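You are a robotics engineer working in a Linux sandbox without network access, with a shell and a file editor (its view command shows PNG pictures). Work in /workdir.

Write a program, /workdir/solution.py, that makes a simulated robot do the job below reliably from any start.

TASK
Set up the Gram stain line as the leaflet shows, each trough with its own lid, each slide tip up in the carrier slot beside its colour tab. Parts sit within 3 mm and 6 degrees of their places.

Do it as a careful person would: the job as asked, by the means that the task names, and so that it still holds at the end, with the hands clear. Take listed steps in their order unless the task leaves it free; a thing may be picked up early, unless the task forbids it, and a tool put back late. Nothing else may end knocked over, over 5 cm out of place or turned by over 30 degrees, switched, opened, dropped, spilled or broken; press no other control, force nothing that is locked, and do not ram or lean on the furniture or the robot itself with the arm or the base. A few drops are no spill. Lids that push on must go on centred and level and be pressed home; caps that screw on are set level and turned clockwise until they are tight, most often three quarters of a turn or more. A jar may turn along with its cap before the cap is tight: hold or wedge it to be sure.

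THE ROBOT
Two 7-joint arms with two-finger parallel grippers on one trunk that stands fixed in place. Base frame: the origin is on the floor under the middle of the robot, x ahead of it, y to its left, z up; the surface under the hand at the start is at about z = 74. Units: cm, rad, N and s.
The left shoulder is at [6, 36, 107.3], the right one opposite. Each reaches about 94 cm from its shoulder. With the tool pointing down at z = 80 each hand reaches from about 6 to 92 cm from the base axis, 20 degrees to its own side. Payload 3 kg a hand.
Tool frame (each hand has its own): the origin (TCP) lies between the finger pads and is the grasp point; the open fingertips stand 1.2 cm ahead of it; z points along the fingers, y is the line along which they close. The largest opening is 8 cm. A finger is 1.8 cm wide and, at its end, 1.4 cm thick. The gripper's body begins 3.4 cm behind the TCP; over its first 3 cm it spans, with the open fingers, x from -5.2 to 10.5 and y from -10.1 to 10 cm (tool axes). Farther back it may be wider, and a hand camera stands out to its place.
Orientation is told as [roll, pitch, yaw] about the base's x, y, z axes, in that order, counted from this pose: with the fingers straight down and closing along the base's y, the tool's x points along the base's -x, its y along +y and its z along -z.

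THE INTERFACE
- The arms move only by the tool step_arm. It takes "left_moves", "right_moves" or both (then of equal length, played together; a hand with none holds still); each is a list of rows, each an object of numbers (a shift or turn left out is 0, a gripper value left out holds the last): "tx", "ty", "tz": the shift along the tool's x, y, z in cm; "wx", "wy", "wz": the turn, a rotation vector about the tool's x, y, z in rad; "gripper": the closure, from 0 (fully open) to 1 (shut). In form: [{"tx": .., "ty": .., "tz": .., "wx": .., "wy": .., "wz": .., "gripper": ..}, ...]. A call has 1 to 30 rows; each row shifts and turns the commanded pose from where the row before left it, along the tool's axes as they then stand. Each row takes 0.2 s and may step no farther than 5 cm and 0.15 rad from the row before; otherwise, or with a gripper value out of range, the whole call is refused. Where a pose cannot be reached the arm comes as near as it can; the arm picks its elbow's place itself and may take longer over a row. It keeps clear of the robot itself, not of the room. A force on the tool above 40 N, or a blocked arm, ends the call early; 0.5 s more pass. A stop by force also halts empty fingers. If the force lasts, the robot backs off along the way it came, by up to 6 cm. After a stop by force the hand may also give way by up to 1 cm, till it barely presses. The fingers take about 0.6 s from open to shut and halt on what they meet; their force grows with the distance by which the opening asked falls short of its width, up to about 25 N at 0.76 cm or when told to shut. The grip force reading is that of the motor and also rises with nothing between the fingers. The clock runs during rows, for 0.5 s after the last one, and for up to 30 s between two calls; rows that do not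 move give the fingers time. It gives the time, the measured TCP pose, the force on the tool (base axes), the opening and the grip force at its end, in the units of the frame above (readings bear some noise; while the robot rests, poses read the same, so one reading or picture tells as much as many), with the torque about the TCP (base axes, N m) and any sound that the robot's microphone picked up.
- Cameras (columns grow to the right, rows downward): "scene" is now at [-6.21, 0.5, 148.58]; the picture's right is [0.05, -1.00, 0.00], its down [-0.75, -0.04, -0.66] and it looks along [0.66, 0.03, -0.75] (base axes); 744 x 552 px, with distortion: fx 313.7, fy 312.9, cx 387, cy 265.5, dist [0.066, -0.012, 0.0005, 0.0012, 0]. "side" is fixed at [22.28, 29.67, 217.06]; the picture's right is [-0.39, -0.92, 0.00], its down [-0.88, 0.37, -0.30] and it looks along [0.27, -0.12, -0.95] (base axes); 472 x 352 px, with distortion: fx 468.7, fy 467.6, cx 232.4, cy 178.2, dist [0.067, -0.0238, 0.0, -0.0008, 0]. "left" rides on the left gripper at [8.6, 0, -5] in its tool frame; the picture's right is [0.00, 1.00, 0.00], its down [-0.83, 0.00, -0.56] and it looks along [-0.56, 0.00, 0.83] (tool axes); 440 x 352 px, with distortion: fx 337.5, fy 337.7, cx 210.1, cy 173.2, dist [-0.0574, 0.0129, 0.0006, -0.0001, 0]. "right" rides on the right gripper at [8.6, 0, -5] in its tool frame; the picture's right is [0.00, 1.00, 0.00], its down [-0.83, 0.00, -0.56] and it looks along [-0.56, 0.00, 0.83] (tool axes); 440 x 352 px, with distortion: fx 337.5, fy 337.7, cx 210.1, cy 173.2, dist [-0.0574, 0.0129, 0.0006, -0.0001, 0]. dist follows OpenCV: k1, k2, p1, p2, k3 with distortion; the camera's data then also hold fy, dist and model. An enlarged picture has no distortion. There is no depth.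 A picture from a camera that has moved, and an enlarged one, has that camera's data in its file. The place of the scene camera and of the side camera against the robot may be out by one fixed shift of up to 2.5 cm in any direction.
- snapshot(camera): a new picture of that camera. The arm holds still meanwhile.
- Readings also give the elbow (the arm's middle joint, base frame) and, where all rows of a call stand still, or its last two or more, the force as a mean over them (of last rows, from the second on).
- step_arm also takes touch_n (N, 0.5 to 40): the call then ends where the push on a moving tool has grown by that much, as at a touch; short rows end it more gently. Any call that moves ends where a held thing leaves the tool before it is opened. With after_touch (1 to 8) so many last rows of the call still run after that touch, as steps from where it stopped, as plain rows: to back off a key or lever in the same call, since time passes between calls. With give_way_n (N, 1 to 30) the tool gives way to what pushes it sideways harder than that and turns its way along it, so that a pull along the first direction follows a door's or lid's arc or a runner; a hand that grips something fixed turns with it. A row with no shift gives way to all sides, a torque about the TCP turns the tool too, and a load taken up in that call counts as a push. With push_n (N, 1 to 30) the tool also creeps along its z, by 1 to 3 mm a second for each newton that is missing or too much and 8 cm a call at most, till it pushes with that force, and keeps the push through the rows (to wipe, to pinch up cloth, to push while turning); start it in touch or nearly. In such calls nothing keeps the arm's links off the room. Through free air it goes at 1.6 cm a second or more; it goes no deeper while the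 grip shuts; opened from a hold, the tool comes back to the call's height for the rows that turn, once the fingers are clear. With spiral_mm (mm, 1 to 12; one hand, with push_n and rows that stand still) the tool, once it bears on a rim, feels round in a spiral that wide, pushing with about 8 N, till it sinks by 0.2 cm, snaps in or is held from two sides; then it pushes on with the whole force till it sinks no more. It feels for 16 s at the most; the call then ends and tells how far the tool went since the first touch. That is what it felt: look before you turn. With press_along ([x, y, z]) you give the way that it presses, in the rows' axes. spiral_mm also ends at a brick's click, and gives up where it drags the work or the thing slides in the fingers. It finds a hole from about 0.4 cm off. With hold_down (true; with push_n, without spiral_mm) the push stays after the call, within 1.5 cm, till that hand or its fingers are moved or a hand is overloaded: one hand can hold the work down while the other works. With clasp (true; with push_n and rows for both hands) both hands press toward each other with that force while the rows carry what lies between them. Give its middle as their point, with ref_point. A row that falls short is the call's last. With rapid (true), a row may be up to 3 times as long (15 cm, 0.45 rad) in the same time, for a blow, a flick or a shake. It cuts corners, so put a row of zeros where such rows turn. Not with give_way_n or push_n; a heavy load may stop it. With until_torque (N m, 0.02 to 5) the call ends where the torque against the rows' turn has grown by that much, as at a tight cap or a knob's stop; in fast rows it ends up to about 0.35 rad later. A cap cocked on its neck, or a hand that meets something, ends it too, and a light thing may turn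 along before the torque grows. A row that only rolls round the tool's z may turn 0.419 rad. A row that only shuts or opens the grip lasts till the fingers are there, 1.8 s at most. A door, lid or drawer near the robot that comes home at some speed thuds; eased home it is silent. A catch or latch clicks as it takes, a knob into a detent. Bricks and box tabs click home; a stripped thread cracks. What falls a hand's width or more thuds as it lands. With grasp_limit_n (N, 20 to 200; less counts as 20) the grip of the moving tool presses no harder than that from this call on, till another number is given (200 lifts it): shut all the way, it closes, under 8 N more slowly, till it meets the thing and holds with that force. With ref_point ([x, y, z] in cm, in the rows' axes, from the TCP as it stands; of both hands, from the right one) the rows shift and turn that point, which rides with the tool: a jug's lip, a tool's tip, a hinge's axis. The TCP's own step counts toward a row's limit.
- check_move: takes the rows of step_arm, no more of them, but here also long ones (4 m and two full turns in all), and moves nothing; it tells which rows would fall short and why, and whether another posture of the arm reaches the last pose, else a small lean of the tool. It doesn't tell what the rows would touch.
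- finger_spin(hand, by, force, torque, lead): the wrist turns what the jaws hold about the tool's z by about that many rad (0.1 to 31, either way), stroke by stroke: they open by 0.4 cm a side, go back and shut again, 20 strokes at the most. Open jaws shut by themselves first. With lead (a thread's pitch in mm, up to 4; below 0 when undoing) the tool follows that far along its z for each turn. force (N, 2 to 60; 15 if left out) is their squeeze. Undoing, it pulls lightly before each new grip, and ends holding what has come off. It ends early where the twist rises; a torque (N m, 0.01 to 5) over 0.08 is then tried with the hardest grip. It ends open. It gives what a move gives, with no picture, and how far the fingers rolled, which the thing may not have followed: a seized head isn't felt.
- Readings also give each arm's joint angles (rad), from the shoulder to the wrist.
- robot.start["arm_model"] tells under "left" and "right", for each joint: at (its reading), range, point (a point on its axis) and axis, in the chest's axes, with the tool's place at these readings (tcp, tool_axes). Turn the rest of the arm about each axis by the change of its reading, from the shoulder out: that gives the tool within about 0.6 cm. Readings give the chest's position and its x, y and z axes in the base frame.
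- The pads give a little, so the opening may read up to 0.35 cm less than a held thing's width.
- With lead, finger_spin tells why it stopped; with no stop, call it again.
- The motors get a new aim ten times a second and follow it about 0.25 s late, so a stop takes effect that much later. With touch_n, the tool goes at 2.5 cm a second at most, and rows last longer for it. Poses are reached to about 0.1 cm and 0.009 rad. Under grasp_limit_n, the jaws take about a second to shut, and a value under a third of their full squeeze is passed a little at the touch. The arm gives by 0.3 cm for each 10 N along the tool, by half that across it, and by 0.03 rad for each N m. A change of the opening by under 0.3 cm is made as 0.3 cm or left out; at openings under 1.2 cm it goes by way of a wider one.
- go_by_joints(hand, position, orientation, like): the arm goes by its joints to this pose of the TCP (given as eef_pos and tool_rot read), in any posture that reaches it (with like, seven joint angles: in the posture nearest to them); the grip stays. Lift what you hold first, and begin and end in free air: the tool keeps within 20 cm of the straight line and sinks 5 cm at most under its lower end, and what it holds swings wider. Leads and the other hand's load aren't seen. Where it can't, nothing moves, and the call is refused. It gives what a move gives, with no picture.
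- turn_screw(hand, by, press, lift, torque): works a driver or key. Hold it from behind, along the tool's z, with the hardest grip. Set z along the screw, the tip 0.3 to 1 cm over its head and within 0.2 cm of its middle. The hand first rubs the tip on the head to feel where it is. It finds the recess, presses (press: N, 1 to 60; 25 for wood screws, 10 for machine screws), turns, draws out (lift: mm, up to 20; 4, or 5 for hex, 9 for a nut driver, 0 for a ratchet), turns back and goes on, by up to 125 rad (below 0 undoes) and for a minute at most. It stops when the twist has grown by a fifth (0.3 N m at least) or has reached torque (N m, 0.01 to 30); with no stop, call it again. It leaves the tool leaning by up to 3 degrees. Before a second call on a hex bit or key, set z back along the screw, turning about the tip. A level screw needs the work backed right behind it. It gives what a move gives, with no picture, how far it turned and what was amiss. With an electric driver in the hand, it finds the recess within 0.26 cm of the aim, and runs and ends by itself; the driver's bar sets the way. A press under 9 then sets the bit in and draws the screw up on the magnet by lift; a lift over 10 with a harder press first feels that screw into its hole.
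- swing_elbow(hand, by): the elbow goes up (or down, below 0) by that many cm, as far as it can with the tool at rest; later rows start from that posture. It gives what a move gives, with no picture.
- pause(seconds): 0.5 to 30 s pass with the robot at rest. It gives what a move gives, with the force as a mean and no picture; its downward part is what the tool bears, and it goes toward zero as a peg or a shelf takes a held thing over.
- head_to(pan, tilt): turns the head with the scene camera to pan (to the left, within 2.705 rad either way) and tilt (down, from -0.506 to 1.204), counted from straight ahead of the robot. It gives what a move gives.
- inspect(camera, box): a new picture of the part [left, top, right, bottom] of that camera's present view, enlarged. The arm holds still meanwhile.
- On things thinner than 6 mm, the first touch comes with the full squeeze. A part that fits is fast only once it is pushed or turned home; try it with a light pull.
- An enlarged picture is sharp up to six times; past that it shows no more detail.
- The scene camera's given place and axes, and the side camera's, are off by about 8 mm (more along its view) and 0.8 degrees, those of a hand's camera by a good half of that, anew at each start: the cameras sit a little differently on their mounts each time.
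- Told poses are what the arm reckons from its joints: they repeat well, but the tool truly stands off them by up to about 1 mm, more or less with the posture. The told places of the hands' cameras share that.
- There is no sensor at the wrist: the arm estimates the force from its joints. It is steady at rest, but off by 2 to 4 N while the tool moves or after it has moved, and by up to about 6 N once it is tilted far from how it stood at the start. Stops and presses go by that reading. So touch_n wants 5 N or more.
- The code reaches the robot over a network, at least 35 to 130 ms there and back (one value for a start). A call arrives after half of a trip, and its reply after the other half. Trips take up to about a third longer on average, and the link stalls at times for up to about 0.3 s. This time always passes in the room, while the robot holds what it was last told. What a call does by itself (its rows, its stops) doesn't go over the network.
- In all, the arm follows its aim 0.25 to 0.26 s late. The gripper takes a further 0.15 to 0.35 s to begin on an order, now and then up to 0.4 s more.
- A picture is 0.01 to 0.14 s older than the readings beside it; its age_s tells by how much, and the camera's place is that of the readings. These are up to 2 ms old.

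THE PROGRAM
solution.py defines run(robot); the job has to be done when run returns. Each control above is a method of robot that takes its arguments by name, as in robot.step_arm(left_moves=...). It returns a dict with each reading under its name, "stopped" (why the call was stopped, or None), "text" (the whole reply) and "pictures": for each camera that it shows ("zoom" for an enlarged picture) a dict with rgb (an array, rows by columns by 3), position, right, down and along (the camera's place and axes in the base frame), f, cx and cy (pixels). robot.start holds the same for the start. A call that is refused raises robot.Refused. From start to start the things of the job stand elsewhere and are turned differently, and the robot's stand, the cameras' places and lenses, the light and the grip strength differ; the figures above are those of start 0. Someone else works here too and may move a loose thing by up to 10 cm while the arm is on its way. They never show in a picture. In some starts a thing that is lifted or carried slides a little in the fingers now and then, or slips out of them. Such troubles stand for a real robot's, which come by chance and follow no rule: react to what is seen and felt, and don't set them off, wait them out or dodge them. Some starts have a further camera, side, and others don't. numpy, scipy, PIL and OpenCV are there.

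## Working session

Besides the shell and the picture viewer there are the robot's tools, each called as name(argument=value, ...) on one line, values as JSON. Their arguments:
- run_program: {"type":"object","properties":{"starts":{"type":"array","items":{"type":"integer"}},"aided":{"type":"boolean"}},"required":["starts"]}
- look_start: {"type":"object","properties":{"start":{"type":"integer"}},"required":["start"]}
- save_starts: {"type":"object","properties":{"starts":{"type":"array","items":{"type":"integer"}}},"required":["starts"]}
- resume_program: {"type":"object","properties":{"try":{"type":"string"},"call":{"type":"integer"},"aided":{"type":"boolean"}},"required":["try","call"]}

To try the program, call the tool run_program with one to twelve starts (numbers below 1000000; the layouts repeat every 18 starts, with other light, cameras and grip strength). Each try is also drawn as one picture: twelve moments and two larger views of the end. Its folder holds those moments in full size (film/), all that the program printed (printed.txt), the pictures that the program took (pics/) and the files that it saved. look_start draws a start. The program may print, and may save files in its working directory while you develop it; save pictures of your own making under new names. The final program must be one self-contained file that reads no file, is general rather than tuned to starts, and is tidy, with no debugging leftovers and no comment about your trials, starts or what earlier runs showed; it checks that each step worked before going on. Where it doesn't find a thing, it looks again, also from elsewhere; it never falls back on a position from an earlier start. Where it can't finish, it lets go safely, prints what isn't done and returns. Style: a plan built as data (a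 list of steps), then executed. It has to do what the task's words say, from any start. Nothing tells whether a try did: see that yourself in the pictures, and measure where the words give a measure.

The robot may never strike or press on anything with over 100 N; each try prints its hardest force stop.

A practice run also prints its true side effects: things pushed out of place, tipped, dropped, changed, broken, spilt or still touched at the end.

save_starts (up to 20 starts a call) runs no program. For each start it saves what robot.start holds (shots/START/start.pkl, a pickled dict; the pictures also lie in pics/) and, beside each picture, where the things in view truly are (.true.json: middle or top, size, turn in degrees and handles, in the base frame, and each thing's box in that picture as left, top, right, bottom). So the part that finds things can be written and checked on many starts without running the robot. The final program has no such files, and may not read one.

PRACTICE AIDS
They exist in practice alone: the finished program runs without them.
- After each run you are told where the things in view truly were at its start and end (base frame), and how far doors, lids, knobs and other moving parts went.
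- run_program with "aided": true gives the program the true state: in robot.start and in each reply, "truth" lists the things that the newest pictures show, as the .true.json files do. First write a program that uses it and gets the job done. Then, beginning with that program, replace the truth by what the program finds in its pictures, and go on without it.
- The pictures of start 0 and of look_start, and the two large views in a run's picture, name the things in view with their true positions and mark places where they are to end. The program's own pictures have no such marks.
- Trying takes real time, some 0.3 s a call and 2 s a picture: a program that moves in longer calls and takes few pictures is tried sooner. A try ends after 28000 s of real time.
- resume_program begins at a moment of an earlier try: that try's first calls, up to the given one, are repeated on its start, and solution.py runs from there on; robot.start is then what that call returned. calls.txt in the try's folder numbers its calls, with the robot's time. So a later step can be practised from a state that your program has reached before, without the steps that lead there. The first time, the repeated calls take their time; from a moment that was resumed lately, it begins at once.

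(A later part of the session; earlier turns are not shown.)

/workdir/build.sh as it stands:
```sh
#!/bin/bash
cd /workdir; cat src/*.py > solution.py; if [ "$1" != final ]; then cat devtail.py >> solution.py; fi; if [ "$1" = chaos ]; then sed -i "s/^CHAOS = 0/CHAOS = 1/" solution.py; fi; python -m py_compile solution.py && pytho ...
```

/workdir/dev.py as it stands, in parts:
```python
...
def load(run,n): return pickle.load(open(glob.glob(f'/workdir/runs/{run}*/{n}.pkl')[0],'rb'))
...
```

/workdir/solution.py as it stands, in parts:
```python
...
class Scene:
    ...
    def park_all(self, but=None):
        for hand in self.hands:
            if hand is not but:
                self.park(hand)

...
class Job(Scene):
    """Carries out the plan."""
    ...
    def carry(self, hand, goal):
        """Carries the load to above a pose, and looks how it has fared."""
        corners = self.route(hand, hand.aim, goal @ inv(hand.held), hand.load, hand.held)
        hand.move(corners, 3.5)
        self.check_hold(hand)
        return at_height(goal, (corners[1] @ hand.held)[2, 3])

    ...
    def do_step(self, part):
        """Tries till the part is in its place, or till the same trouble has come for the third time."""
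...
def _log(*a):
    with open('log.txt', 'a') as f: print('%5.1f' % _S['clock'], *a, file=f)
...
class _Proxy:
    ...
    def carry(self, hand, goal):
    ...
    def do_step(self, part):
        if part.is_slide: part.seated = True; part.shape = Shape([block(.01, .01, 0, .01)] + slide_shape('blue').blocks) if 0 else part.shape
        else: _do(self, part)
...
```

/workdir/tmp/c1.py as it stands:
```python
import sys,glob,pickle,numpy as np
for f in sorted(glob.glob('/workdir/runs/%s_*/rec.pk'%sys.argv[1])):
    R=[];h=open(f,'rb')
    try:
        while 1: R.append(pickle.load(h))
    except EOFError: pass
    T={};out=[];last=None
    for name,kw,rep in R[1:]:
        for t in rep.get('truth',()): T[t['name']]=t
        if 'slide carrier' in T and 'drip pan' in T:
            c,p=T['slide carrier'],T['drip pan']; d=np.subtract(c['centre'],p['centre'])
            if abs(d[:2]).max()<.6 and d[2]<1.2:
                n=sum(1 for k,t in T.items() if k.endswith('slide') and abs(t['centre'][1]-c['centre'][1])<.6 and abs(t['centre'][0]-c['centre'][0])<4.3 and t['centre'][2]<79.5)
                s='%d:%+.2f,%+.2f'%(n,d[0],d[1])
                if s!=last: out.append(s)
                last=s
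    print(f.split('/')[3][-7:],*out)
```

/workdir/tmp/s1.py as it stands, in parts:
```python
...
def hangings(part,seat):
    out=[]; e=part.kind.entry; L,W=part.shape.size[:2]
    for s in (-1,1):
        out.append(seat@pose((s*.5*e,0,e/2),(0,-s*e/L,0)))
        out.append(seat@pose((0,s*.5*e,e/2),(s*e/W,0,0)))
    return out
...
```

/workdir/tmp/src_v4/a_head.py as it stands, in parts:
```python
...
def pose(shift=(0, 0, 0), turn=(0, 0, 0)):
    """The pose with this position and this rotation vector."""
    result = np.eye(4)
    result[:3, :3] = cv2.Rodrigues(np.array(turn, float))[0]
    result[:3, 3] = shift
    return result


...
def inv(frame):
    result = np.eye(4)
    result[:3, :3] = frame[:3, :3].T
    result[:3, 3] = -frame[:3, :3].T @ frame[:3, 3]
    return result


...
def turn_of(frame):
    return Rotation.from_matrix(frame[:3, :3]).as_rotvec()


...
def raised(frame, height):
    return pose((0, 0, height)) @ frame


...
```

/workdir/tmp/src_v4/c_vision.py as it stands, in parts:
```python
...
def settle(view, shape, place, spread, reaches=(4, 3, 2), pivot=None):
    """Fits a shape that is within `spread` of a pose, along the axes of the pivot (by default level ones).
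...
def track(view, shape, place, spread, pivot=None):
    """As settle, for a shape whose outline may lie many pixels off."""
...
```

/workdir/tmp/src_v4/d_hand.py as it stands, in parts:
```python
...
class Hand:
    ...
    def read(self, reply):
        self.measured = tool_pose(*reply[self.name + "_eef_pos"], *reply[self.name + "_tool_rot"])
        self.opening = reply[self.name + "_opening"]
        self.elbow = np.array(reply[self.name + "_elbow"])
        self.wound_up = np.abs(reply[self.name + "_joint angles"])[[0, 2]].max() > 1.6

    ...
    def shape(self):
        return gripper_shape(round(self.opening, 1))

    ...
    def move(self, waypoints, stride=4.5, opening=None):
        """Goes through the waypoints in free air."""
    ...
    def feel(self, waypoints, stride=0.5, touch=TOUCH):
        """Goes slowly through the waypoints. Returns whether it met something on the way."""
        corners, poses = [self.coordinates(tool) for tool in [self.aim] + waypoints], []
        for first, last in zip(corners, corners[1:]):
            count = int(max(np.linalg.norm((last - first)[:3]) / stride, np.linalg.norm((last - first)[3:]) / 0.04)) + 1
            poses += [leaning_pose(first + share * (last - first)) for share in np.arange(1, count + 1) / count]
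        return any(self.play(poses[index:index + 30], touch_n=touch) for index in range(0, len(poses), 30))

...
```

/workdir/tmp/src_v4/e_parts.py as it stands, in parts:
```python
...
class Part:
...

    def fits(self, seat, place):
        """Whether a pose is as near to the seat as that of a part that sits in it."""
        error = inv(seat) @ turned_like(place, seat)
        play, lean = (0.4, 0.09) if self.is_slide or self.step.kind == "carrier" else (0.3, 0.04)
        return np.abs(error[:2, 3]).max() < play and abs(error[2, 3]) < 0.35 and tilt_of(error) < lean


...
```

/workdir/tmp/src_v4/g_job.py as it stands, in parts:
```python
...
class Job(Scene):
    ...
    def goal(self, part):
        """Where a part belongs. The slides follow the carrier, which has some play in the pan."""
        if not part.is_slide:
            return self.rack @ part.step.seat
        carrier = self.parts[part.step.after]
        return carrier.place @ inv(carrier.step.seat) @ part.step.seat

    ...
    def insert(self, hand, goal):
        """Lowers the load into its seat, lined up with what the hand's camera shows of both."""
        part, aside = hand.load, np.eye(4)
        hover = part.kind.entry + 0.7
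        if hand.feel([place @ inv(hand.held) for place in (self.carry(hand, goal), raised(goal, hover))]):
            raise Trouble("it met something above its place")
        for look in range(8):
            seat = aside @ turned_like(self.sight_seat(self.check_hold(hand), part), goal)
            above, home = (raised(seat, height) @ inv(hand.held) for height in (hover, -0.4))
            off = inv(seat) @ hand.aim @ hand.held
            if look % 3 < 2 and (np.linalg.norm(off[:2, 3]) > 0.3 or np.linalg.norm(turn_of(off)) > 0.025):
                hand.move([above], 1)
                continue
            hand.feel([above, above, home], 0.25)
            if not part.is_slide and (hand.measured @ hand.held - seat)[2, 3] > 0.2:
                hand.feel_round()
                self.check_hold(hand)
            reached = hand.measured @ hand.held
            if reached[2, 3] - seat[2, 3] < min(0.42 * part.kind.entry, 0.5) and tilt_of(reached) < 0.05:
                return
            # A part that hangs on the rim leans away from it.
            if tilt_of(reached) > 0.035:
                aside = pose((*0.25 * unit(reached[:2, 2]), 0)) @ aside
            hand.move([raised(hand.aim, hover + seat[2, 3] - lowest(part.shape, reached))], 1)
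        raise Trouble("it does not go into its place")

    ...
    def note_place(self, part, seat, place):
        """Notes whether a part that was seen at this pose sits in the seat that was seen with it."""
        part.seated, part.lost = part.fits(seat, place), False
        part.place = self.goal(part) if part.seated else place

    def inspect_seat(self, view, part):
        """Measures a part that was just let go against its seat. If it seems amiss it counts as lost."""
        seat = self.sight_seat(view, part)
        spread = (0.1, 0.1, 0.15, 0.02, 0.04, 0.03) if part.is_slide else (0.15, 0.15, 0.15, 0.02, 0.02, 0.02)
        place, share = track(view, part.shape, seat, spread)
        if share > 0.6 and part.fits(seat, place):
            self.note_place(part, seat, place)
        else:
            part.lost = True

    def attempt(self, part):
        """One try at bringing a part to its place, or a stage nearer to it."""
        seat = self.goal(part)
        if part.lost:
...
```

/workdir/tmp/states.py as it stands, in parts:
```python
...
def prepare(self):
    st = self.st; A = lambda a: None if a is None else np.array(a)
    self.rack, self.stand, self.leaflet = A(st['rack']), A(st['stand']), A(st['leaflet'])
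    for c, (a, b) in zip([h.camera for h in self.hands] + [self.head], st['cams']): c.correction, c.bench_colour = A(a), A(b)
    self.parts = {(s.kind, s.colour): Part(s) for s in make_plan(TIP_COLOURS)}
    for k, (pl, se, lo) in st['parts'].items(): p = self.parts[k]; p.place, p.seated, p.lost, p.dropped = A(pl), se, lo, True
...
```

```bash
cd /workdir && python - <<'E'
def sub(f,a,b):
    s=open(f).read(); assert s.count(a)==1,(f,a,s.count(a)); open(f,'w').write(s.replace(a,b))
f='src/g_job.py'
sub(f,'''            above, home = (raised(seat, height) @ inv(hand.held) for height in (hover, -0.4))
            off = inv(seat) @ hand.aim @ hand.held
            if look % 3 < 2 and (np.linalg.norm(off[:2, 3]) > 0.3 or np.linalg.norm(turn_of(off)) > 0.025):
                hand.move([above], 1)
                continue
            hand.feel([above, above, home], 0.25)
''','''            above, within, home = (raised(seat, height) @ inv(hand.held) for height in (hover, hover / 2, -0.4))
            off = inv(seat) @ hand.aim @ hand.held
            if look % 3 < 2 and (np.linalg.norm(off[:2, 3]) > 0.3 or np.linalg.norm(turn_of(off)) > 0.025):
                hand.move([above], 1)
                continue
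            # Once it is in its slot, a slide draws the carrier to the middle of the pan.
            centring = pose((self.rack @ part.step.seat - self.goal(part))[:3, 3])
            hand.feel([above, above, within, centring @ home], 0.25)
''')
sub(f,'''        place, share = track(view, part.shape, seat, spread)
        if share > 0.6 and part.fits(seat, place):
            self.note_place(part, seat, place)
        else:
            part.lost = True
''','''        place, share = track(view, part.shape, seat, spread)
        for start in part.hangings(seat):
            other, other_share = settle(view, part.shape, start, (0.4, 0.3, 0.2, 0.04, 0.03, 0.02), (8, 5, 3, 2))
            if other_share > share + 0.02:
                place, share = other, other_share
        if share > 0.6:
            self.note_place(part, seat, place)
        part.lost = not part.seated
''')
sub('src/e_parts.py','''    def fits(self, seat, place):
''','''    def hangings(self, seat):
        """The poses in which a part hangs on the rim of its seat, by an end or by a side."""
        entry, (length, width, _) = self.kind.entry, self.shape.size
        return [seat @ pose((x * entry / 2, y * entry / 2, entry / 2), (y * entry / width, -x * entry / length, 0))
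                for x, y in ((1, 0), (-1, 0), (0, 1), (0, -1)) if not self.is_slide]

    def fits(self, seat, place):
''')
E
./build.sh && cat > tmp/s3.py <<'E'
from tmp.s1 import *
def one3(f):
    o=[]
    for j,v,d in load(f):
        if d['what']!='seat': continue
        part=j.parts[d['key']]; j.sight_seat=lambda *a:d['seat']; j.goal=lambda p:d['seat']
        j.inspect_seat(v,part)
        if not part.seated: o.append('%s %s %s'%(f[-5:-3],part.name,err(d['seat'],part.place)))
    return o
if __name__=='__main__':
    with Pool(2) as P:
        for o in P.imap(one3,sorted(glob.glob('/workdir/tmp/seat/*.pk'))): print(*o,sep='\n') if o else 0
E
./py tmp/s3.py; grep -n "setup" -A8 dev.py | head -20
```

```text
54 purple trough 0.66 -0.01 0.49 t0.108
54 purple lid 0.38 0.12 0.28 t0.073
25:def setup(ns,parts=None):
26-    exec(compile(source(parts),'src','exec'),ns); draw.ns=ns
27-np.set_printoptions(precision=3,suppress=True,linewidth=160)
28-def fitdims(ns,views,build,d0,dsig,locate,xsig,reaches,x0=None,verbose=True):
29-    """joint fit of dims and pose parameters; locate(x,view)->(camera,place)"""
30-    outline,find_edges,inv=ns['outline'],ns['find_edges'],ns['inv']
31-    d=np.array(d0,float); x=np.zeros(len(xsig)) if x0 is None else np.array(x0,float); dsig=np.array(dsig,float); xsig=np.array(xsig,float)
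32-    fd=np.flatnonzero(dsig); fx=np.flatnonzero(xsig)
33-    for reach in reaches:
```

run_program(starts=[54,48,52,57,58,59,60,61], aided=true)

```text
start 54: the program ran to its end; ended at 609 s after 325 calls; force stops 0; side effects: none; picture: runs/018_start54/film.png
truly, at the start (base frame, cm): purple stain trough middle [70.2, -30.5, 77.0], turned 160.0 degrees; purple trough lid middle [74.0, 47.6, 75.3], turned -179.0 degrees; brown stain trough middle [47.3, 33.7, 77.0], turned -166.0 degrees; brown trough lid middle [52.3, -38.5, 75.3], turned 76.0 degrees; white stain trough middle [72.2, -17.1, 77.0], turned -51.0 degrees; white trough lid middle [59.9, 39.0, 75.3], turned 178.0 degrees; red stain trough middle [54.3, 52.5, 77.0], turned 35.0 degrees; red trough lid middle [50.9, -17.0, 75.3], turned 80.0 degrees; drip pan middle [45.9, 21.6, 75.1], turned -75.0 degrees; slide carrier middle [45.6, 10.3, 75.7], turned -177.0 degrees; green-tipped slide middle [72.5, 6.2, 78.6], turned -90.0 degrees; pink-tipped slide middle [72.5, 23.0, 78.6], turned -90.0 degrees; blue-tipped slide middle [72.5, -5.0, 78.6], turned -90.0 degrees; yellow-tipped slide middle [72.2, 11.8, 78.6], turned -90.0 degrees; orange-tipped slide middle [72.5, 17.4, 78.6], turned -90.0 degrees; white-tipped slide middle [72.3, 0.6, 78.6], turned -90.0 degrees
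truly, at the end (base frame, cm): purple stain trough middle [60.2, 25.3, 77.5], turned 90.0 degrees; purple trough lid middle [60.1, 25.3, 81.1], turned -90.0 degrees; brown stain trough middle [60.1, 17.7, 77.5], turned -90.0 degrees; brown trough lid middle [60.2, 17.8, 81.1], turned 90.0 degrees; white stain trough middle [60.2, 10.1, 77.5], turned -90.0 degrees; white trough lid middle [60.2, 10.1, 81.1], turned -90.0 degrees; red stain trough middle [60.2, 2.5, 77.5], turned 90.0 degrees; red trough lid middle [60.3, 2.4, 81.1], turned 90.0 degrees; drip pan middle [60.2, -5.1, 75.6], turned -89.0 degrees; slide carrier middle [60.1, -5.1, 76.6], turned 90.0 degrees; green-tipped slide middle [56.5, -5.1, 79.1], turned -90.0 degrees; pink-tipped slide middle [57.9, -5.1, 79.1], turned -89.0 degrees; blue-tipped slide middle [59.4, -5.1, 79.1], turned -90.0 degrees; yellow-tipped slide middle [60.9, -5.1, 79.1], turned -91.0 degrees; orange-tipped slide middle [62.4, -5.1, 79.1], turned -90.0 degrees; white-tipped slide middle [63.8, -5.1, 79.1], turned -90.0 degrees
The stain line is set up.
clock 608.8 real 1069 calls 325

start 48: the program ran to its end; ended at 574 s after 317 calls; force stops 0; side effects: none; picture: runs/018_start48/film.png
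truly, at the start (base frame, cm): purple stain trough middle [68.6, -50.7, 77.0], turned 3.0 degrees; purple trough lid middle [78.1, 32.2, 75.3], turned 60.0 degrees; brown stain trough middle [49.7, 19.4, 77.0], turned 98.0 degrees; brown trough lid middle [51.5, -52.2, 75.3], turned -140.0 degrees; white stain trough middle [65.6, -34.7, 77.0], turned 38.0 degrees; white trough lid middle [69.3, 17.9, 75.3], turned 60.0 degrees; red stain trough middle [52.3, 36.6, 77.0], turned 158.0 degrees; red trough lid middle [52.2, -33.1, 75.3], turned 81.0 degrees; drip pan middle [47.8, 1.1, 75.1], turned 165.0 degrees; slide carrier middle [44.2, -13.5, 75.7], turned 0.0 degrees; green-tipped slide middle [72.6, -8.8, 78.6], turned -90.0 degrees; pink-tipped slide middle [72.5, 8.0, 78.6], turned -90.0 degrees; blue-tipped slide middle [72.6, -20.0, 78.6], turned -90.0 degrees; yellow-tipped slide middle [72.3, -3.2, 78.6], turned -90.0 degrees; orange-tipped slide middle [72.5, 2.4, 78.6], turned -90.0 degrees; white-tipped slide middle [72.3, -14.4, 78.6], turned -90.0 degrees
truly, at the end (base frame, cm): purple stain trough middle [60.2, 10.3, 77.5], turned -90.0 degrees; purple trough lid middle [60.2, 10.3, 81.1], turned 90.0 degrees; brown stain trough middle [60.2, 2.7, 77.5], turned 90.0 degrees; brown trough lid middle [60.2, 2.7, 81.1], turned -90.0 degrees; white stain trough middle [60.3, -4.9, 77.5], turned -90.0 degrees; white trough lid middle [60.3, -4.9, 81.1], turned 90.0 degrees; red stain trough middle [60.2, -12.5, 77.5], turned -90.0 degrees; red trough lid middle [60.2, -12.5, 81.1], turned 90.0 degrees; drip pan middle [60.2, -20.0, 75.6], turned 90.0 degrees; slide carrier middle [60.1, -20.1, 76.6], turned -90.0 degrees; green-tipped slide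 middle [56.5, -20.1, 79.1], turned -90.0 degrees; pink-tipped slide middle [57.8, -20.1, 79.1], turned -90.0 degrees; blue-tipped slide middle [59.4, -20.1, 79.1], turned -90.0 degrees; yellow-tipped slide middle [60.8, -20.1, 79.1], turned -90.0 degrees; orange-tipped slide middle [62.3, -20.1, 79.1], turned -90.0 degrees; white-tipped slide middle [63.9, -20.1, 79.1], turned -90.0 degrees
The stain line is set up.
clock 573.5 real 999 calls 317

start 52: the program ran to its end; ended at 636 s after 340 calls; force stops 0; side effects: none; picture: runs/018_start52/film.png
truly, at the start (base frame, cm): purple stain trough middle [65.2, -50.8, 77.0], turned 109.0 degrees; purple trough lid middle [62.8, 36.1, 75.3], turned -34.0 degrees; brown stain trough middle [42.4, 20.5, 77.0], turned 156.0 degrees; brown trough lid middle [44.9, -51.5, 75.3], turned -67.0 degrees; white stain trough middle [59.0, -37.6, 77.0], turned 166.0 degrees; white trough lid middle [60.4, 21.6, 75.3], turned 90.0 degrees; red stain trough middle [44.7, 36.1, 77.0], turned 67.0 degrees; red trough lid middle [45.1, -33.7, 75.3], turned -96.0 degrees; drip pan middle [40.7, 5.9, 75.1], turned 10.0 degrees; slide carrier middle [42.7, -17.0, 75.7], turned 1.0 degrees; green-tipped slide middle [67.5, -8.8, 78.6], turned -90.0 degrees; pink-tipped slide middle [67.5, 8.0, 78.6], turned -90.0 degrees; blue-tipped slide middle [67.5, -20.0, 78.6], turned -90.0 degrees; yellow-tipped slide middle [67.3, -3.2, 78.6], turned -90.0 degrees; orange-tipped slide middle [67.5, 2.4, 78.6], turned -90.0 degrees; white-tipped slide middle [67.3, -14.4, 78.6], turned -90.0 degrees
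truly, at the end (base frame, cm): purple stain trough middle [55.2, 10.3, 77.5], turned 90.0 degrees; purple trough lid middle [55.2, 10.3, 81.1], turned 90.0 degrees; brown stain trough middle [55.2, 2.7, 77.5], turned 90.0 degrees; brown trough lid middle [55.2, 2.7, 81.1], turned -90.0 degrees; white stain trough middle [55.2, -5.0, 77.5], turned 90.0 degrees; white trough lid middle [55.3, -5.0, 81.1], turned 90.0 degrees; red stain trough middle [55.2, -12.5, 77.5], turned 90.0 degrees; red trough lid middle [55.3, -12.5, 81.1], turned -90.0 degrees; drip pan middle [55.3, -20.0, 75.6], turned 90.0 degrees; slide carrier middle [55.3, -20.1, 76.6], turned -90.0 degrees; green-tipped slide middle [51.6, -20.1, 79.1], turned -89.0 degrees; pink-tipped slide middle [53.1, -20.1, 79.1], turned -89.0 degrees; blue-tipped slide middle [54.5, -20.1, 79.1], turned -90.0 degrees; yellow-tipped slide middle [56.2, -20.1, 79.1], turned -90.0 degrees; orange-tipped slide middle [57.6, -20.2, 79.1], turned -90.0 degrees; white-tipped slide middle [59.0, -20.2, 79.1], turned -90.0 degrees
purple trough: it slipped out of the right hand
The stain line is set up.
clock 636.2 real 1158 calls 340

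start 57: the program ran to its end; ended at 581 s after 309 calls; force stops 0; side effects: none; picture: runs/018_start57/film.png
truly, at the start (base frame, cm): purple stain trough middle [67.3, -43.8, 77.0], turned -139.0 degrees; purple trough lid middle [73.4, 23.8, 75.3], turned 180.0 degrees; brown stain trough middle [43.8, 20.3, 77.0], turned -86.0 degrees; brown trough lid middle [51.6, -45.8, 75.3], turned -142.0 degrees; white stain trough middle [64.8, -31.1, 77.0], turned -88.0 degrees; white trough lid middle [61.6, 18.9, 75.3], turned -83.0 degrees; red stain trough middle [53.3, 31.4, 77.0], turned -34.0 degrees; red trough lid middle [50.8, -29.9, 75.3], turned -82.0 degrees; drip pan middle [39.6, 6.8, 75.1], turned -1.0 degrees; slide carrier middle [40.9, -18.1, 75.7], turned -33.0 degrees; green-tipped slide middle [67.6, -8.8, 78.6], turned -90.0 degrees; pink-tipped slide middle [67.5, 8.0, 78.6], turned -90.0 degrees; blue-tipped slide middle [67.6, -20.0, 78.6], turned -90.0 degrees; yellow-tipped slide middle [67.3, -3.2, 78.6], turned -90.0 degrees; orange-tipped slide middle [67.5, 2.4, 78.6], turned -90.0 degrees; white-tipped slide middle [67.3, -14.4, 78.6], turned -90.0 degrees
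truly, at the end (base frame, cm): purple stain trough middle [55.2, 10.3, 77.5], turned -90.0 degrees; purple trough lid middle [55.2, 10.3, 81.1], turned -90.0 degrees; brown stain trough middle [55.2, 2.7, 77.5], turned -90.0 degrees; brown trough lid middle [55.2, 2.7, 81.1], turned -90.0 degrees; white stain trough middle [55.2, -4.9, 77.5], turned -90.0 degrees; white trough lid middle [55.2, -4.9, 81.1], turned -90.0 degrees; red stain trough middle [55.2, -12.5, 77.5], turned 90.0 degrees; red trough lid middle [55.2, -12.5, 81.1], turned -90.0 degrees; drip pan middle [55.2, -20.1, 75.6], turned -90.0 degrees; slide carrier middle [55.2, -20.1, 76.6], turned -90.0 degrees; green-tipped slide middle [51.5, -20.0, 79.1], turned -90.0 degrees; pink-tipped slide middle [52.9, -20.1, 79.1], turned -91.0 degrees; blue-tipped slide middle [54.4, -20.1, 79.1], turned -89.0 degrees; yellow-tipped slide middle [55.9, -20.1, 79.1], turned -90.0 degrees; orange-tipped slide middle [57.4, -20.1, 79.1], turned -90.0 degrees; white-tipped slide middle [59.0, -20.1, 79.1], turned -91.0 degrees
The stain line is set up.
clock 580.7 real 1041 calls 309

start 58: the program ran to its end; ended at 570 s after 311 calls; force stops 0; side effects: none; picture: runs/018_start58/film.png
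truly, at the start (base frame, cm): purple stain trough middle [69.7, -44.6, 77.0], turned -105.0 degrees; purple trough lid middle [60.8, 35.0, 75.3], turned 14.0 degrees; brown stain trough middle [48.2, 17.7, 77.0], turned -27.0 degrees; brown trough lid middle [52.2, -42.5, 75.3], turned -94.0 degrees; white stain trough middle [68.2, -33.0, 77.0], turned -91.0 degrees; white trough lid middle [69.5, 18.4, 75.3], turned -86.0 degrees; red stain trough middle [48.0, 31.2, 77.0], turned -179.0 degrees; red trough lid middle [52.0, -32.7, 75.3], turned -95.0 degrees; drip pan middle [46.1, 3.1, 75.1], turned 104.0 degrees; slide carrier middle [47.0, -22.4, 75.7], turned -5.0 degrees; green-tipped slide middle [72.6, -8.8, 78.6], turned -90.0 degrees; pink-tipped slide middle [72.5, 8.0, 78.6], turned -90.0 degrees; blue-tipped slide middle [72.6, -20.0, 78.6], turned -90.0 degrees; yellow-tipped slide middle [72.3, -3.2, 78.6], turned -90.0 degrees; orange-tipped slide middle [72.5, 2.4, 78.6], turned -90.0 degrees; white-tipped slide middle [72.3, -14.4, 78.6], turned -90.0 degrees
truly, at the end (base frame, cm): purple stain trough middle [60.2, 10.4, 77.5], turned -90.0 degrees; purple trough lid middle [60.2, 10.4, 81.1], turned 90.0 degrees; brown stain trough middle [60.2, 2.7, 77.5], turned -90.0 degrees; brown trough lid middle [60.2, 2.8, 81.1], turned -90.0 degrees; white stain trough middle [60.3, -4.9, 77.5], turned -90.0 degrees; white trough lid middle [60.3, -4.9, 81.1], turned -90.0 degrees; red stain trough middle [60.2, -12.5, 77.5], turned -90.0 degrees; red trough lid middle [60.2, -12.4, 81.1], turned -90.0 degrees; drip pan middle [60.2, -20.1, 75.6], turned 90.0 degrees; slide carrier middle [60.1, -20.1, 76.6], turned -89.0 degrees; green-tipped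 slide middle [56.3, -20.1, 79.1], turned -89.0 degrees; pink-tipped slide middle [57.8, -20.1, 79.1], turned -89.0 degrees; blue-tipped slide middle [59.3, -20.1, 79.1], turned -89.0 degrees; yellow-tipped slide middle [60.8, -20.1, 79.1], turned -89.0 degrees; orange-tipped slide middle [62.4, -20.1, 79.1], turned -89.0 degrees; white-tipped slide middle [63.8, -20.1, 79.1], turned -89.0 degrees
The stain line is set up.
clock 569.3 real 978 calls 311

start 59: the program ran to its end; ended at 562 s after 311 calls; force stops 0; side effects: none; picture: runs/018_start59/film.png
truly, at the start (base frame, cm): purple stain trough middle [75.6, -47.7, 77.0], turned -104.0 degrees; purple trough lid middle [81.9, 39.9, 75.3], turned -57.0 degrees; brown stain trough middle [54.2, 24.9, 77.0], turned 51.0 degrees; brown trough lid middle [57.5, -47.9, 75.3], turned -1.0 degrees; white stain trough middle [71.5, -36.1, 77.0], turned -77.0 degrees; white trough lid middle [72.5, 20.6, 75.3], turned -103.0 degrees; red stain trough middle [56.5, 42.3, 77.0], turned -35.0 degrees; red trough lid middle [51.2, -33.3, 75.3], turned -159.0 degrees; drip pan middle [50.9, 10.4, 75.1], turned 15.0 degrees; slide carrier middle [51.9, -7.6, 75.7], turned 1.0 degrees; green-tipped slide middle [77.6, -8.8, 78.6], turned -90.0 degrees; pink-tipped slide middle [77.5, 8.0, 78.6], turned -90.0 degrees; blue-tipped slide middle [77.6, -20.0, 78.6], turned -90.0 degrees; yellow-tipped slide middle [77.3, -3.2, 78.6], turned -90.0 degrees; orange-tipped slide middle [77.5, 2.4, 78.6], turned -90.0 degrees; white-tipped slide middle [77.3, -14.4, 78.6], turned -90.0 degrees
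truly, at the end (base frame, cm): purple stain trough middle [65.1, 10.3, 77.5], turned -90.0 degrees; purple trough lid middle [65.1, 10.3, 81.1], turned -90.0 degrees; brown stain trough middle [65.2, 2.7, 77.5], turned 90.0 degrees; brown trough lid middle [65.2, 2.8, 81.1], turned -90.0 degrees; white stain trough middle [65.3, -4.9, 77.5], turned -90.0 degrees; white trough lid middle [65.3, -4.9, 81.1], turned -90.0 degrees; red stain trough middle [65.2, -12.5, 77.5], turned -90.0 degrees; red trough lid middle [65.2, -12.5, 81.1], turned 90.0 degrees; drip pan middle [65.2, -20.1, 75.6], turned 90.0 degrees; slide carrier middle [65.2, -20.0, 76.6], turned -90.0 degrees; green-tipped slide middle [61.5, -20.1, 79.1], turned -90.0 degrees; pink-tipped slide middle [63.0, -20.1, 79.1], turned -90.0 degrees; blue-tipped slide middle [64.5, -20.1, 79.1], turned -90.0 degrees; yellow-tipped slide middle [66.0, -20.1, 79.1], turned -90.0 degrees; orange-tipped slide middle [67.4, -20.0, 79.1], turned -90.0 degrees; white-tipped slide middle [69.0, -20.0, 79.1], turned -90.0 degrees
The stain line is set up.
clock 561.9 real 1015 calls 311

start 60: the program ran to its end; ended at 578 s after 310 calls; force stops 0; side effects: none; picture: runs/018_start60/film.png
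truly, at the start (base frame, cm): purple stain trough middle [78.1, -32.7, 77.0], turned 65.0 degrees; purple trough lid middle [84.1, 47.6, 75.3], turned 116.0 degrees; brown stain trough middle [59.1, 34.3, 77.0], turned -82.0 degrees; brown trough lid middle [62.3, -28.7, 75.3], turned -87.0 degrees; white stain trough middle [76.9, -21.3, 77.0], turned -74.0 degrees; white trough lid middle [81.4, 34.4, 75.3], turned 33.0 degrees; red stain trough middle [60.5, 45.8, 77.0], turned -180.0 degrees; red trough lid middle [58.8, -19.0, 75.3], turned -118.0 degrees; drip pan middle [54.2, 14.6, 75.1], turned 0.0 degrees; slide carrier middle [55.7, -3.6, 75.7], turned 7.0 degrees; green-tipped slide middle [82.5, 6.2, 78.6], turned -90.0 degrees; pink-tipped slide middle [82.5, 23.0, 78.6], turned -90.0 degrees; blue-tipped slide middle [82.5, -5.0, 78.6], turned -90.0 degrees; yellow-tipped slide middle [82.3, 11.8, 78.6], turned -90.0 degrees; orange-tipped slide middle [82.5, 17.4, 78.6], turned -90.0 degrees; white-tipped slide middle [82.3, 0.6, 78.6], turned -90.0 degrees
truly, at the end (base frame, cm): purple stain trough middle [70.1, 25.3, 77.5], turned 90.0 degrees; purple trough lid middle [70.1, 25.3, 81.1], turned 90.0 degrees; brown stain trough middle [70.1, 17.7, 77.5], turned -90.0 degrees; brown trough lid middle [70.1, 17.7, 81.1], turned -90.0 degrees; white stain trough middle [70.2, 10.1, 77.5], turned -90.0 degrees; white trough lid middle [70.2, 10.1, 81.1], turned 90.0 degrees; red stain trough middle [70.3, 2.5, 77.5], turned -90.0 degrees; red trough lid middle [70.3, 2.5, 81.1], turned -90.0 degrees; drip pan middle [70.2, -5.2, 75.6], turned -90.0 degrees; slide carrier middle [70.1, -5.2, 76.6], turned -90.0 degrees; green-tipped slide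 middle [66.5, -5.2, 79.1], turned -90.0 degrees; pink-tipped slide middle [67.9, -5.2, 79.1], turned -90.0 degrees; blue-tipped slide middle [69.4, -5.2, 79.1], turned -90.0 degrees; yellow-tipped slide middle [70.9, -5.1, 79.1], turned -90.0 degrees; orange-tipped slide middle [72.4, -5.1, 79.1], turned -89.0 degrees; white-tipped slide middle [73.8, -5.2, 79.1], turned -90.0 degrees
The stain line is set up.
clock 578.1 real 980 calls 310

start 61: the program ran to its end; ended at 610 s after 337 calls; force stops 0; side effects: none; picture: runs/018_start61/film.png
truly, at the start (base frame, cm): purple stain trough middle [65.0, -38.9, 77.0], turned 120.0 degrees; purple trough lid middle [51.6, 42.8, 75.3], turned -7.0 degrees; brown stain trough middle [47.2, 29.6, 77.0], turned -82.0 degrees; brown trough lid middle [42.0, -39.9, 75.3], turned 136.0 degrees; white stain trough middle [57.6, -23.7, 77.0], turned -96.0 degrees; white trough lid middle [60.5, 29.5, 75.3], turned 62.0 degrees; red stain trough middle [37.1, 43.2, 77.0], turned -88.0 degrees; red trough lid middle [38.4, -25.9, 75.3], turned 156.0 degrees; drip pan middle [37.0, 6.4, 75.1], turned 176.0 degrees; slide carrier middle [36.3, -12.6, 75.7], turned 70.0 degrees; green-tipped slide middle [62.5, 1.2, 78.6], turned -90.0 degrees; pink-tipped slide middle [62.5, 18.0, 78.6], turned -90.0 degrees; blue-tipped slide middle [62.6, -10.0, 78.6], turned -90.0 degrees; yellow-tipped slide middle [62.2, 6.8, 78.6], turned -90.0 degrees; orange-tipped slide middle [62.5, 12.4, 78.6], turned -90.0 degrees; white-tipped slide middle [62.3, -4.4, 78.6], turned -90.0 degrees
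truly, at the end (base frame, cm): purple stain trough middle [50.2, 20.4, 77.5], turned 90.0 degrees; purple trough lid middle [50.2, 20.3, 81.1], turned 90.0 degrees; brown stain trough middle [50.2, 12.7, 77.5], turned -90.0 degrees; brown trough lid middle [50.2, 12.8, 81.1], turned 90.0 degrees; white stain trough middle [50.2, 5.1, 77.5], turned -90.0 degrees; white trough lid middle [50.1, 5.0, 81.1], turned 90.0 degrees; red stain trough middle [50.2, -2.5, 77.5], turned -90.0 degrees; red trough lid middle [50.2, -2.4, 81.1], turned 90.0 degrees; drip pan middle [50.1, -10.1, 75.6], turned 90.0 degrees; slide carrier middle [50.0, -10.1, 76.6], turned 90.0 degrees; green-tipped slide middle [46.3, -10.1, 79.1], turned -90.0 degrees; pink-tipped slide middle [47.7, -10.1, 79.1], turned -90.0 degrees; blue-tipped slide middle [49.2, -10.1, 79.1], turned -90.0 degrees; yellow-tipped slide middle [50.7, -10.1, 79.1], turned -90.0 degrees; orange-tipped slide middle [52.3, -10.1, 79.1], turned -90.0 degrees; white-tipped slide middle [53.8, -10.1, 79.1], turned -90.0 degrees
red lid: it slipped out of the right hand
The stain line is set up.
clock 609.8 real 1075 calls 337
```

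```bash
cd /workdir && ./py tmp/c1.py 018 | cut -c1-160; time python tmp/dumpstate.py 017_start54:109 017_start54:200 | cut -c1-150 && cat > tmp/only.py <<'E'
def execute(self):
    self.prepare()
    part = next(p for p in self.parts.values() if not p.seated)
    part.lost = True
    self.do_step(part); self.park_all(); print(part.name, part.seated)
Job.execute = execute
E
./build.sh && cat tmp/states.py tmp/only.py >> solution.py
```

```text
start48 0:+0.00,+0.00 1:-0.10,+0.00 2:+0.00,-0.10 2:-0.10,-0.10 3:-0.10,-0.10 4:-0.10,-0.10 5:+0.00,-0.10 6:-0.10,-0.10
start52 0:+0.00,-0.10 0:-0.10,-0.10 1:+0.10,-0.10 1:+0.00,-0.10 2:+0.20,-0.10 3:-0.10,-0.20 4:-0.10,-0.10 5:-0.10,-0.20 6:+0.00,-0.10
start54 0:-0.10,+0.00 0:-0.10,-0.10 1:+0.10,-0.20 2:+0.00,-0.20 3:+0.00,-0.10 4:-0.10,-0.10 5:+0.00,+0.00 6:+0.00,+0.00 6:-0.10,+0.00
start57 0:+0.00,+0.10 0:-0.10,+0.10 1:-0.10,+0.10 2:-0.10,+0.10 3:-0.10,+0.10 4:+0.00,+0.10 5:+0.00,+0.00 6:+0.00,+0.00
start58 0:-0.10,+0.00 1:+0.10,+0.00 1:+0.00,+0.00 2:-0.10,+0.00 3:-0.10,+0.00 4:+0.10,+0.10 5:+0.00,+0.00 6:-0.10,+0.00
start59 0:-0.10,+0.00 1:-0.10,+0.00 2:-0.10,+0.00 3:+0.00,+0.00 3:-0.10,+0.00 4:-0.10,+0.00 5:-0.10,+0.00 6:+0.00,+0.10
start60 0:+0.20,+0.00 0:+0.10,+0.00 1:+0.20,+0.10 2:+0.00,+0.10 3:+0.00,+0.10 4:+0.00,+0.20 4:+0.00,+0.10 5:+0.00,+0.10 6:-0.10,+0.00
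start61 0:+0.00,+0.00 1:+0.00,+0.10 2:-0.10,+0.00 3:-0.10,+0.00 4:-0.10,+0.00 5:-0.10,+0.00 6:-0.10,+0.00
017_start54:109 109 snapshot None [('trough', 'brown'), ('trough', 'white'), ('trough', 'red'), ('lid', 'purple'), ('lid', 'brown'), ('lid', 'white'),
017_start54:200 200 snapshot None [('lid', 'brown'), ('lid', 'white'), ('lid', 'red'), ('drip pan', 'teal'), ('carrier', 'black'), ('slide', 'white'),
real	0m47.109s
user	1m17.824s
sys	0m2.032s
```

resume_program(try="017_start54", call=109)

```text
start 54: the program ran to its end; ended at 194 s after 0 calls; force stops 0; side effects: none; picture: runs/019_start54/film.png
truly, at the start (base frame, cm): purple stain trough middle [70.2, -30.5, 77.0], turned 160.0 degrees; purple trough lid middle [74.0, 47.6, 75.3], turned -179.0 degrees; brown stain trough middle [47.3, 33.7, 77.0], turned -166.0 degrees; brown trough lid middle [52.3, -38.5, 75.3], turned 76.0 degrees; white stain trough middle [72.2, -17.1, 77.0], turned -51.0 degrees; white trough lid middle [59.9, 39.0, 75.3], turned 178.0 degrees; red stain trough middle [54.3, 52.5, 77.0], turned 35.0 degrees; red trough lid middle [50.9, -17.0, 75.3], turned 80.0 degrees; drip pan middle [45.9, 21.6, 75.1], turned -75.0 degrees; slide carrier middle [45.6, 10.3, 75.7], turned -177.0 degrees; green-tipped slide middle [72.5, 6.2, 78.6], turned -90.0 degrees; pink-tipped slide middle [72.5, 23.0, 78.6], turned -90.0 degrees; blue-tipped slide middle [72.5, -5.0, 78.6], turned -90.0 degrees; yellow-tipped slide middle [72.2, 11.8, 78.6], turned -90.0 degrees; orange-tipped slide middle [72.5, 17.4, 78.6], turned -90.0 degrees; white-tipped slide middle [72.3, 0.6, 78.6], turned -90.0 degrees
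truly, at the end (base frame, cm): purple stain trough middle [60.5, 25.4, 78.1], turned 90.0 degrees; purple trough lid middle [74.0, 47.6, 75.3], turned -179.0 degrees; brown stain trough middle [47.3, 33.7, 77.0], turned -166.0 degrees; brown trough lid middle [52.3, -38.5, 75.3], turned 76.0 degrees; white stain trough middle [72.2, -17.1, 77.0], turned -51.0 degrees; white trough lid middle [59.9, 39.0, 75.3], turned 178.0 degrees; red stain trough middle [54.3, 52.5, 77.0], turned 35.0 degrees; red trough lid middle [50.9, -17.0, 75.3], turned 80.0 degrees; drip pan middle [45.9, 21.6, 75.1], turned -75.0 degrees; slide carrier middle [45.6, 10.3, 75.7], turned -177.0 degrees; green-tipped slide middle [72.5, 6.2, 78.6], turned -90.0 degrees; pink-tipped slide middle [72.5, 23.0, 78.6], turned -90.0 degrees; blue-tipped slide middle [72.5, -5.0, 78.6], turned -90.0 degrees; yellow-tipped slide middle [72.2, 11.8, 78.6], turned -90.0 degrees; orange-tipped slide middle [72.5, 17.4, 78.6], turned -90.0 degrees; white-tipped slide middle [72.3, 0.6, 78.6], turned -90.0 degrees
Traceback (most recent call last):
  File "solution.py", line 1721, in run
    try: _run(_Proxy(robot))
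         ~~~~^^^^^^^^^^^^^^^
  File "solution.py", line 1608, in run
    job = Job(robot)
  File "solution.py", line 1728, in __init__
    st = min(_STATES, key=lambda s: abs(s['clock'] - robot.start['clock'])); self.st = st
  File "solution.py", line 1728, in <lambda>
    st = min(_STATES, key=lambda s: abs(s['clock'] - robot.start['clock'])); self.st = st
                                        ~~~~~~~~~~~^~~~~~~~~~~~~~~~~~~~~~
TypeError: unsupported operand type(s) for -: 'NoneType' and 'float'

clock 0 real 231 calls 0
```

resume_program(try="017_start54", call=200)

```text
start 54: the program ran to its end; ended at 411 s after 0 calls; force stops 0; side effects: none; picture: runs/020_start54/film.png
truly, at the start (base frame, cm): purple stain trough middle [70.2, -30.5, 77.0], turned 160.0 degrees; purple trough lid middle [74.0, 47.6, 75.3], turned -179.0 degrees; brown stain trough middle [47.3, 33.7, 77.0], turned -166.0 degrees; brown trough lid middle [52.3, -38.5, 75.3], turned 76.0 degrees; white stain trough middle [72.2, -17.1, 77.0], turned -51.0 degrees; white trough lid middle [59.9, 39.0, 75.3], turned 178.0 degrees; red stain trough middle [54.3, 52.5, 77.0], turned 35.0 degrees; red trough lid middle [50.9, -17.0, 75.3], turned 80.0 degrees; drip pan middle [45.9, 21.6, 75.1], turned -75.0 degrees; slide carrier middle [45.6, 10.3, 75.7], turned -177.0 degrees; green-tipped slide middle [72.5, 6.2, 78.6], turned -90.0 degrees; pink-tipped slide middle [72.5, 23.0, 78.6], turned -90.0 degrees; blue-tipped slide middle [72.5, -5.0, 78.6], turned -90.0 degrees; yellow-tipped slide middle [72.2, 11.8, 78.6], turned -90.0 degrees; orange-tipped slide middle [72.5, 17.4, 78.6], turned -90.0 degrees; white-tipped slide middle [72.3, 0.6, 78.6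], turned -90.0 degrees
truly, at the end (base frame, cm): purple stain trough middle [61.8, 25.3, 78.2], turned 91.0 degrees; purple trough lid middle [61.2, 25.3, 81.7], turned -89.0 degrees; brown stain trough middle [60.2, 17.7, 77.5], turned -90.0 degrees; brown trough lid middle [52.3, -38.5, 75.3], turned 76.0 degrees; white stain trough middle [60.2, 10.1, 77.5], turned -90.0 degrees; white trough lid middle [59.9, 39.0, 75.3], turned 178.0 degrees; red stain trough middle [60.2, 2.6, 77.5], turned 90.0 degrees; red trough lid middle [50.9, -17.0, 75.3], turned 80.0 degrees; drip pan middle [45.9, 21.6, 75.1], turned -75.0 degrees; slide carrier middle [45.6, 10.3, 75.7], turned -177.0 degrees; green-tipped slide middle [72.5, 6.2, 78.6], turned -90.0 degrees; pink-tipped slide middle [72.5, 23.0, 78.6], turned -90.0 degrees; blue-tipped slide middle [72.5, -5.0, 78.6], turned -90.0 degrees; yellow-tipped slide middle [72.2, 11.8, 78.6], turned -90.0 degrees; orange-tipped slide middle [72.5, 17.4, 78.6], turned -90.0 degrees; white-tipped slide middle [72.3, 0.6, 78.6], turned -90.0 degrees
Traceback (most recent call last):
  File "solution.py", line 1721, in run
    try: _run(_Proxy(robot))
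         ~~~~^^^^^^^^^^^^^^^
  File "solution.py", line 1608, in run
    job = Job(robot)
  File "solution.py", line 1728, in __init__
    st = min(_STATES, key=lambda s: abs(s['clock'] - robot.start['clock'])); self.st = st
  File "solution.py", line 1728, in <lambda>
    st = min(_STATES, key=lambda s: abs(s['clock'] - robot.start['clock'])); self.st = st
                                        ~~~~~~~~~~~^~~~~~~~~~~~~~~~~~~~~~
TypeError: unsupported operand type(s) for -: 'NoneType' and 'float'

clock 0 real 266 calls 0
```

```bash
cd /workdir && python - <<'E'
s=open('tmp/states.py').read()
s=s.replace("'clock': None","'clock': 194.3",1).replace("'clock': None","'clock': 403.7",1)
open('tmp/states.py','w').write(s)
E
cat > tmp/only.py <<'E'
_insert = Job.insert
_OFF = {'purple lid': (.45, 0), 'brown trough': (0, .6), 'brown lid': (0, -.4), 'white trough': (-.6, 0), 'white lid': (.45, 0), 'red lid': (-.45, 0), 'teal drip pan': (.6, 0), 'black carrier': (-.7, 0)}
def insert(self, hand, goal):
    off = _OFF.pop(hand.load.name, None)
    if off is None: return _insert(self, hand, goal)
    _log('HANG', hand.load.name); g = pose((*off, hand.load.kind.entry)) @ goal
    hand.feel([p @ inv(hand.held) for p in (self.carry(hand, g), raised(g, .7), raised(g, .1))])
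Job.insert = insert
def execute(self):
    self.prepare()
    next(p for p in self.parts.values() if not p.seated).lost = True
    for part in self.parts.values():
        if not part.seated and not part.is_slide: self.do_step(part); print(part.name, part.seated)
    self.park_all()
Job.execute = execute
E
./build.sh && cat tmp/states.py tmp/only.py >> solution.py
```

```text
(no output)
```

resume_program(try="017_start54", call=109, aided=true)

```text
start 54: the program ran to its end; ended at 1518 s after 582 calls; force stops 0; side effects: none; picture: runs/021_start54/film.png
truly, at the start (base frame, cm): purple stain trough middle [70.2, -30.5, 77.0], turned 160.0 degrees; purple trough lid middle [74.0, 47.6, 75.3], turned -179.0 degrees; brown stain trough middle [47.3, 33.7, 77.0], turned -166.0 degrees; brown trough lid middle [52.3, -38.5, 75.3], turned 76.0 degrees; white stain trough middle [72.2, -17.1, 77.0], turned -51.0 degrees; white trough lid middle [59.9, 39.0, 75.3], turned 178.0 degrees; red stain trough middle [54.3, 52.5, 77.0], turned 35.0 degrees; red trough lid middle [50.9, -17.0, 75.3], turned 80.0 degrees; drip pan middle [45.9, 21.6, 75.1], turned -75.0 degrees; slide carrier middle [45.6, 10.3, 75.7], turned -177.0 degrees; green-tipped slide middle [72.5, 6.2, 78.6], turned -90.0 degrees; pink-tipped slide middle [72.5, 23.0, 78.6], turned -90.0 degrees; blue-tipped slide middle [72.5, -5.0, 78.6], turned -90.0 degrees; yellow-tipped slide middle [72.2, 11.8, 78.6], turned -90.0 degrees; orange-tipped slide middle [72.5, 17.4, 78.6], turned -90.0 degrees; white-tipped slide middle [72.3, 0.6, 78.6], turned -90.0 degrees
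truly, at the end (base frame, cm): purple stain trough middle [64.2, 25.3, 78.4], turned 89.0 degrees; purple trough lid middle [60.7, 25.3, 82.0], turned -90.0 degrees; brown stain trough middle [60.2, 17.7, 77.5], turned -90.0 degrees; brown trough lid middle [60.2, 17.7, 81.1], turned 90.0 degrees; white stain trough middle [60.3, 10.1, 77.5], turned -90.0 degrees; white trough lid middle [60.3, 10.1, 81.1], turned -90.0 degrees; red stain trough middle [60.2, 2.6, 77.5], turned -90.0 degrees; red trough lid middle [60.2, 2.5, 81.1], turned 90.0 degrees; drip pan middle [60.8, -5.1, 76.2], turned -90.0 degrees; slide carrier middle [59.4, -5.0, 78.1], turned 88.0 degrees; green-tipped slide middle [72.5, 6.2, 78.6], turned -90.0 degrees; pink-tipped slide middle [72.5, 23.0, 78.6], turned -90.0 degrees; blue-tipped slide middle [72.5, -5.0, 78.6], turned -90.0 degrees; yellow-tipped slide middle [72.2, 11.8, 78.6], turned -90.0 degrees; orange-tipped slide middle [72.5, 17.4, 78.6], turned -90.0 degrees; white-tipped slide middle [72.3, 0.6, 78.6], turned -90.0 degrees
brown trough True
white trough True
red trough: it slipped out of the left hand
red trough True
purple lid: it does not go into its place
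purple lid: it does not go into its place
purple lid: it does not go into its place
purple lid False
brown lid True
white lid True
red lid True
teal drip pan: no hand can take it to its place
teal drip pan False
Traceback (most recent call last):
  File "solution.py", line 1721, in run
    try: _run(_Proxy(robot))
         ~~~~^^^^^^^^^^^^^^^
  File "solution.py", line 1609, in run
    job.execute()
    ~~~~~~~~~~~^^
  File "solution.py", line 1749, in execute
    if not part.seated and not part.is_slide: self.do_step(part); print(part.name, part.seated)
                                              ~~~~~~~~~~~~^^^^^^
  File "solution.py", line 1569, in do_step
    self.attempt(part)
    ~~~~~~~~~~~~^^^^^^
  File "solution.py", line 1536, in attempt
    if not self.pick(part, transfer):
           ~~~~~~~~~^^^^^^^^^^^^^^^^
  File "solution.py", line 1683, in g
    t = _tm.process_time(); r = f(self, *a, **k)
                                ~^^^^^^^^^^^^^^^
  File "solution.py", line 1395, in pick
    self.travel(hand, backed(part.place @ grip.tcp, LOOK_BACK), grip.width + part.kind.room)
    ~~~~~~~~~~~^^^^^^^^^^^^^^^^^^^^^^^^^^^^^^^^^^^^^^^^^^^^^^^^^^^^^^^^^^^^^^^^^^^^^^^^^^^^^
  File "solution.py", line 1011, in travel
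    hand.move(self.route(hand, hand.aim, end) + [end], opening=opening)
    ~~~~~~~~~^^^^^^^^^^^^^^^^^^^^^^^^^^^^^^^^^^^^^^^^^^^^^^^^^^^^^^^^^^
  File "solution.py", line 776, in move
    self.play(queue + [start], opening)
    ~~~~~~~~~^^^^^^^^^^^^^^^^^^^^^^^^^^
  File "solution.py", line 751, in play
    reply = self.robot.step_arm(**{self.name + "_moves": rows}, **options)
  File "solution.py", line 1632, in call
    if _S['clock'] > 1500 or _tm.time() - _S['t0'] > 3000: raise SystemError('dev budget')
                                                           ^^^^^^^^^^^^^^^^^^^^^^^^^^^^^^^
SystemError: dev budget

clock 1517.5 real 2087 calls 582
```

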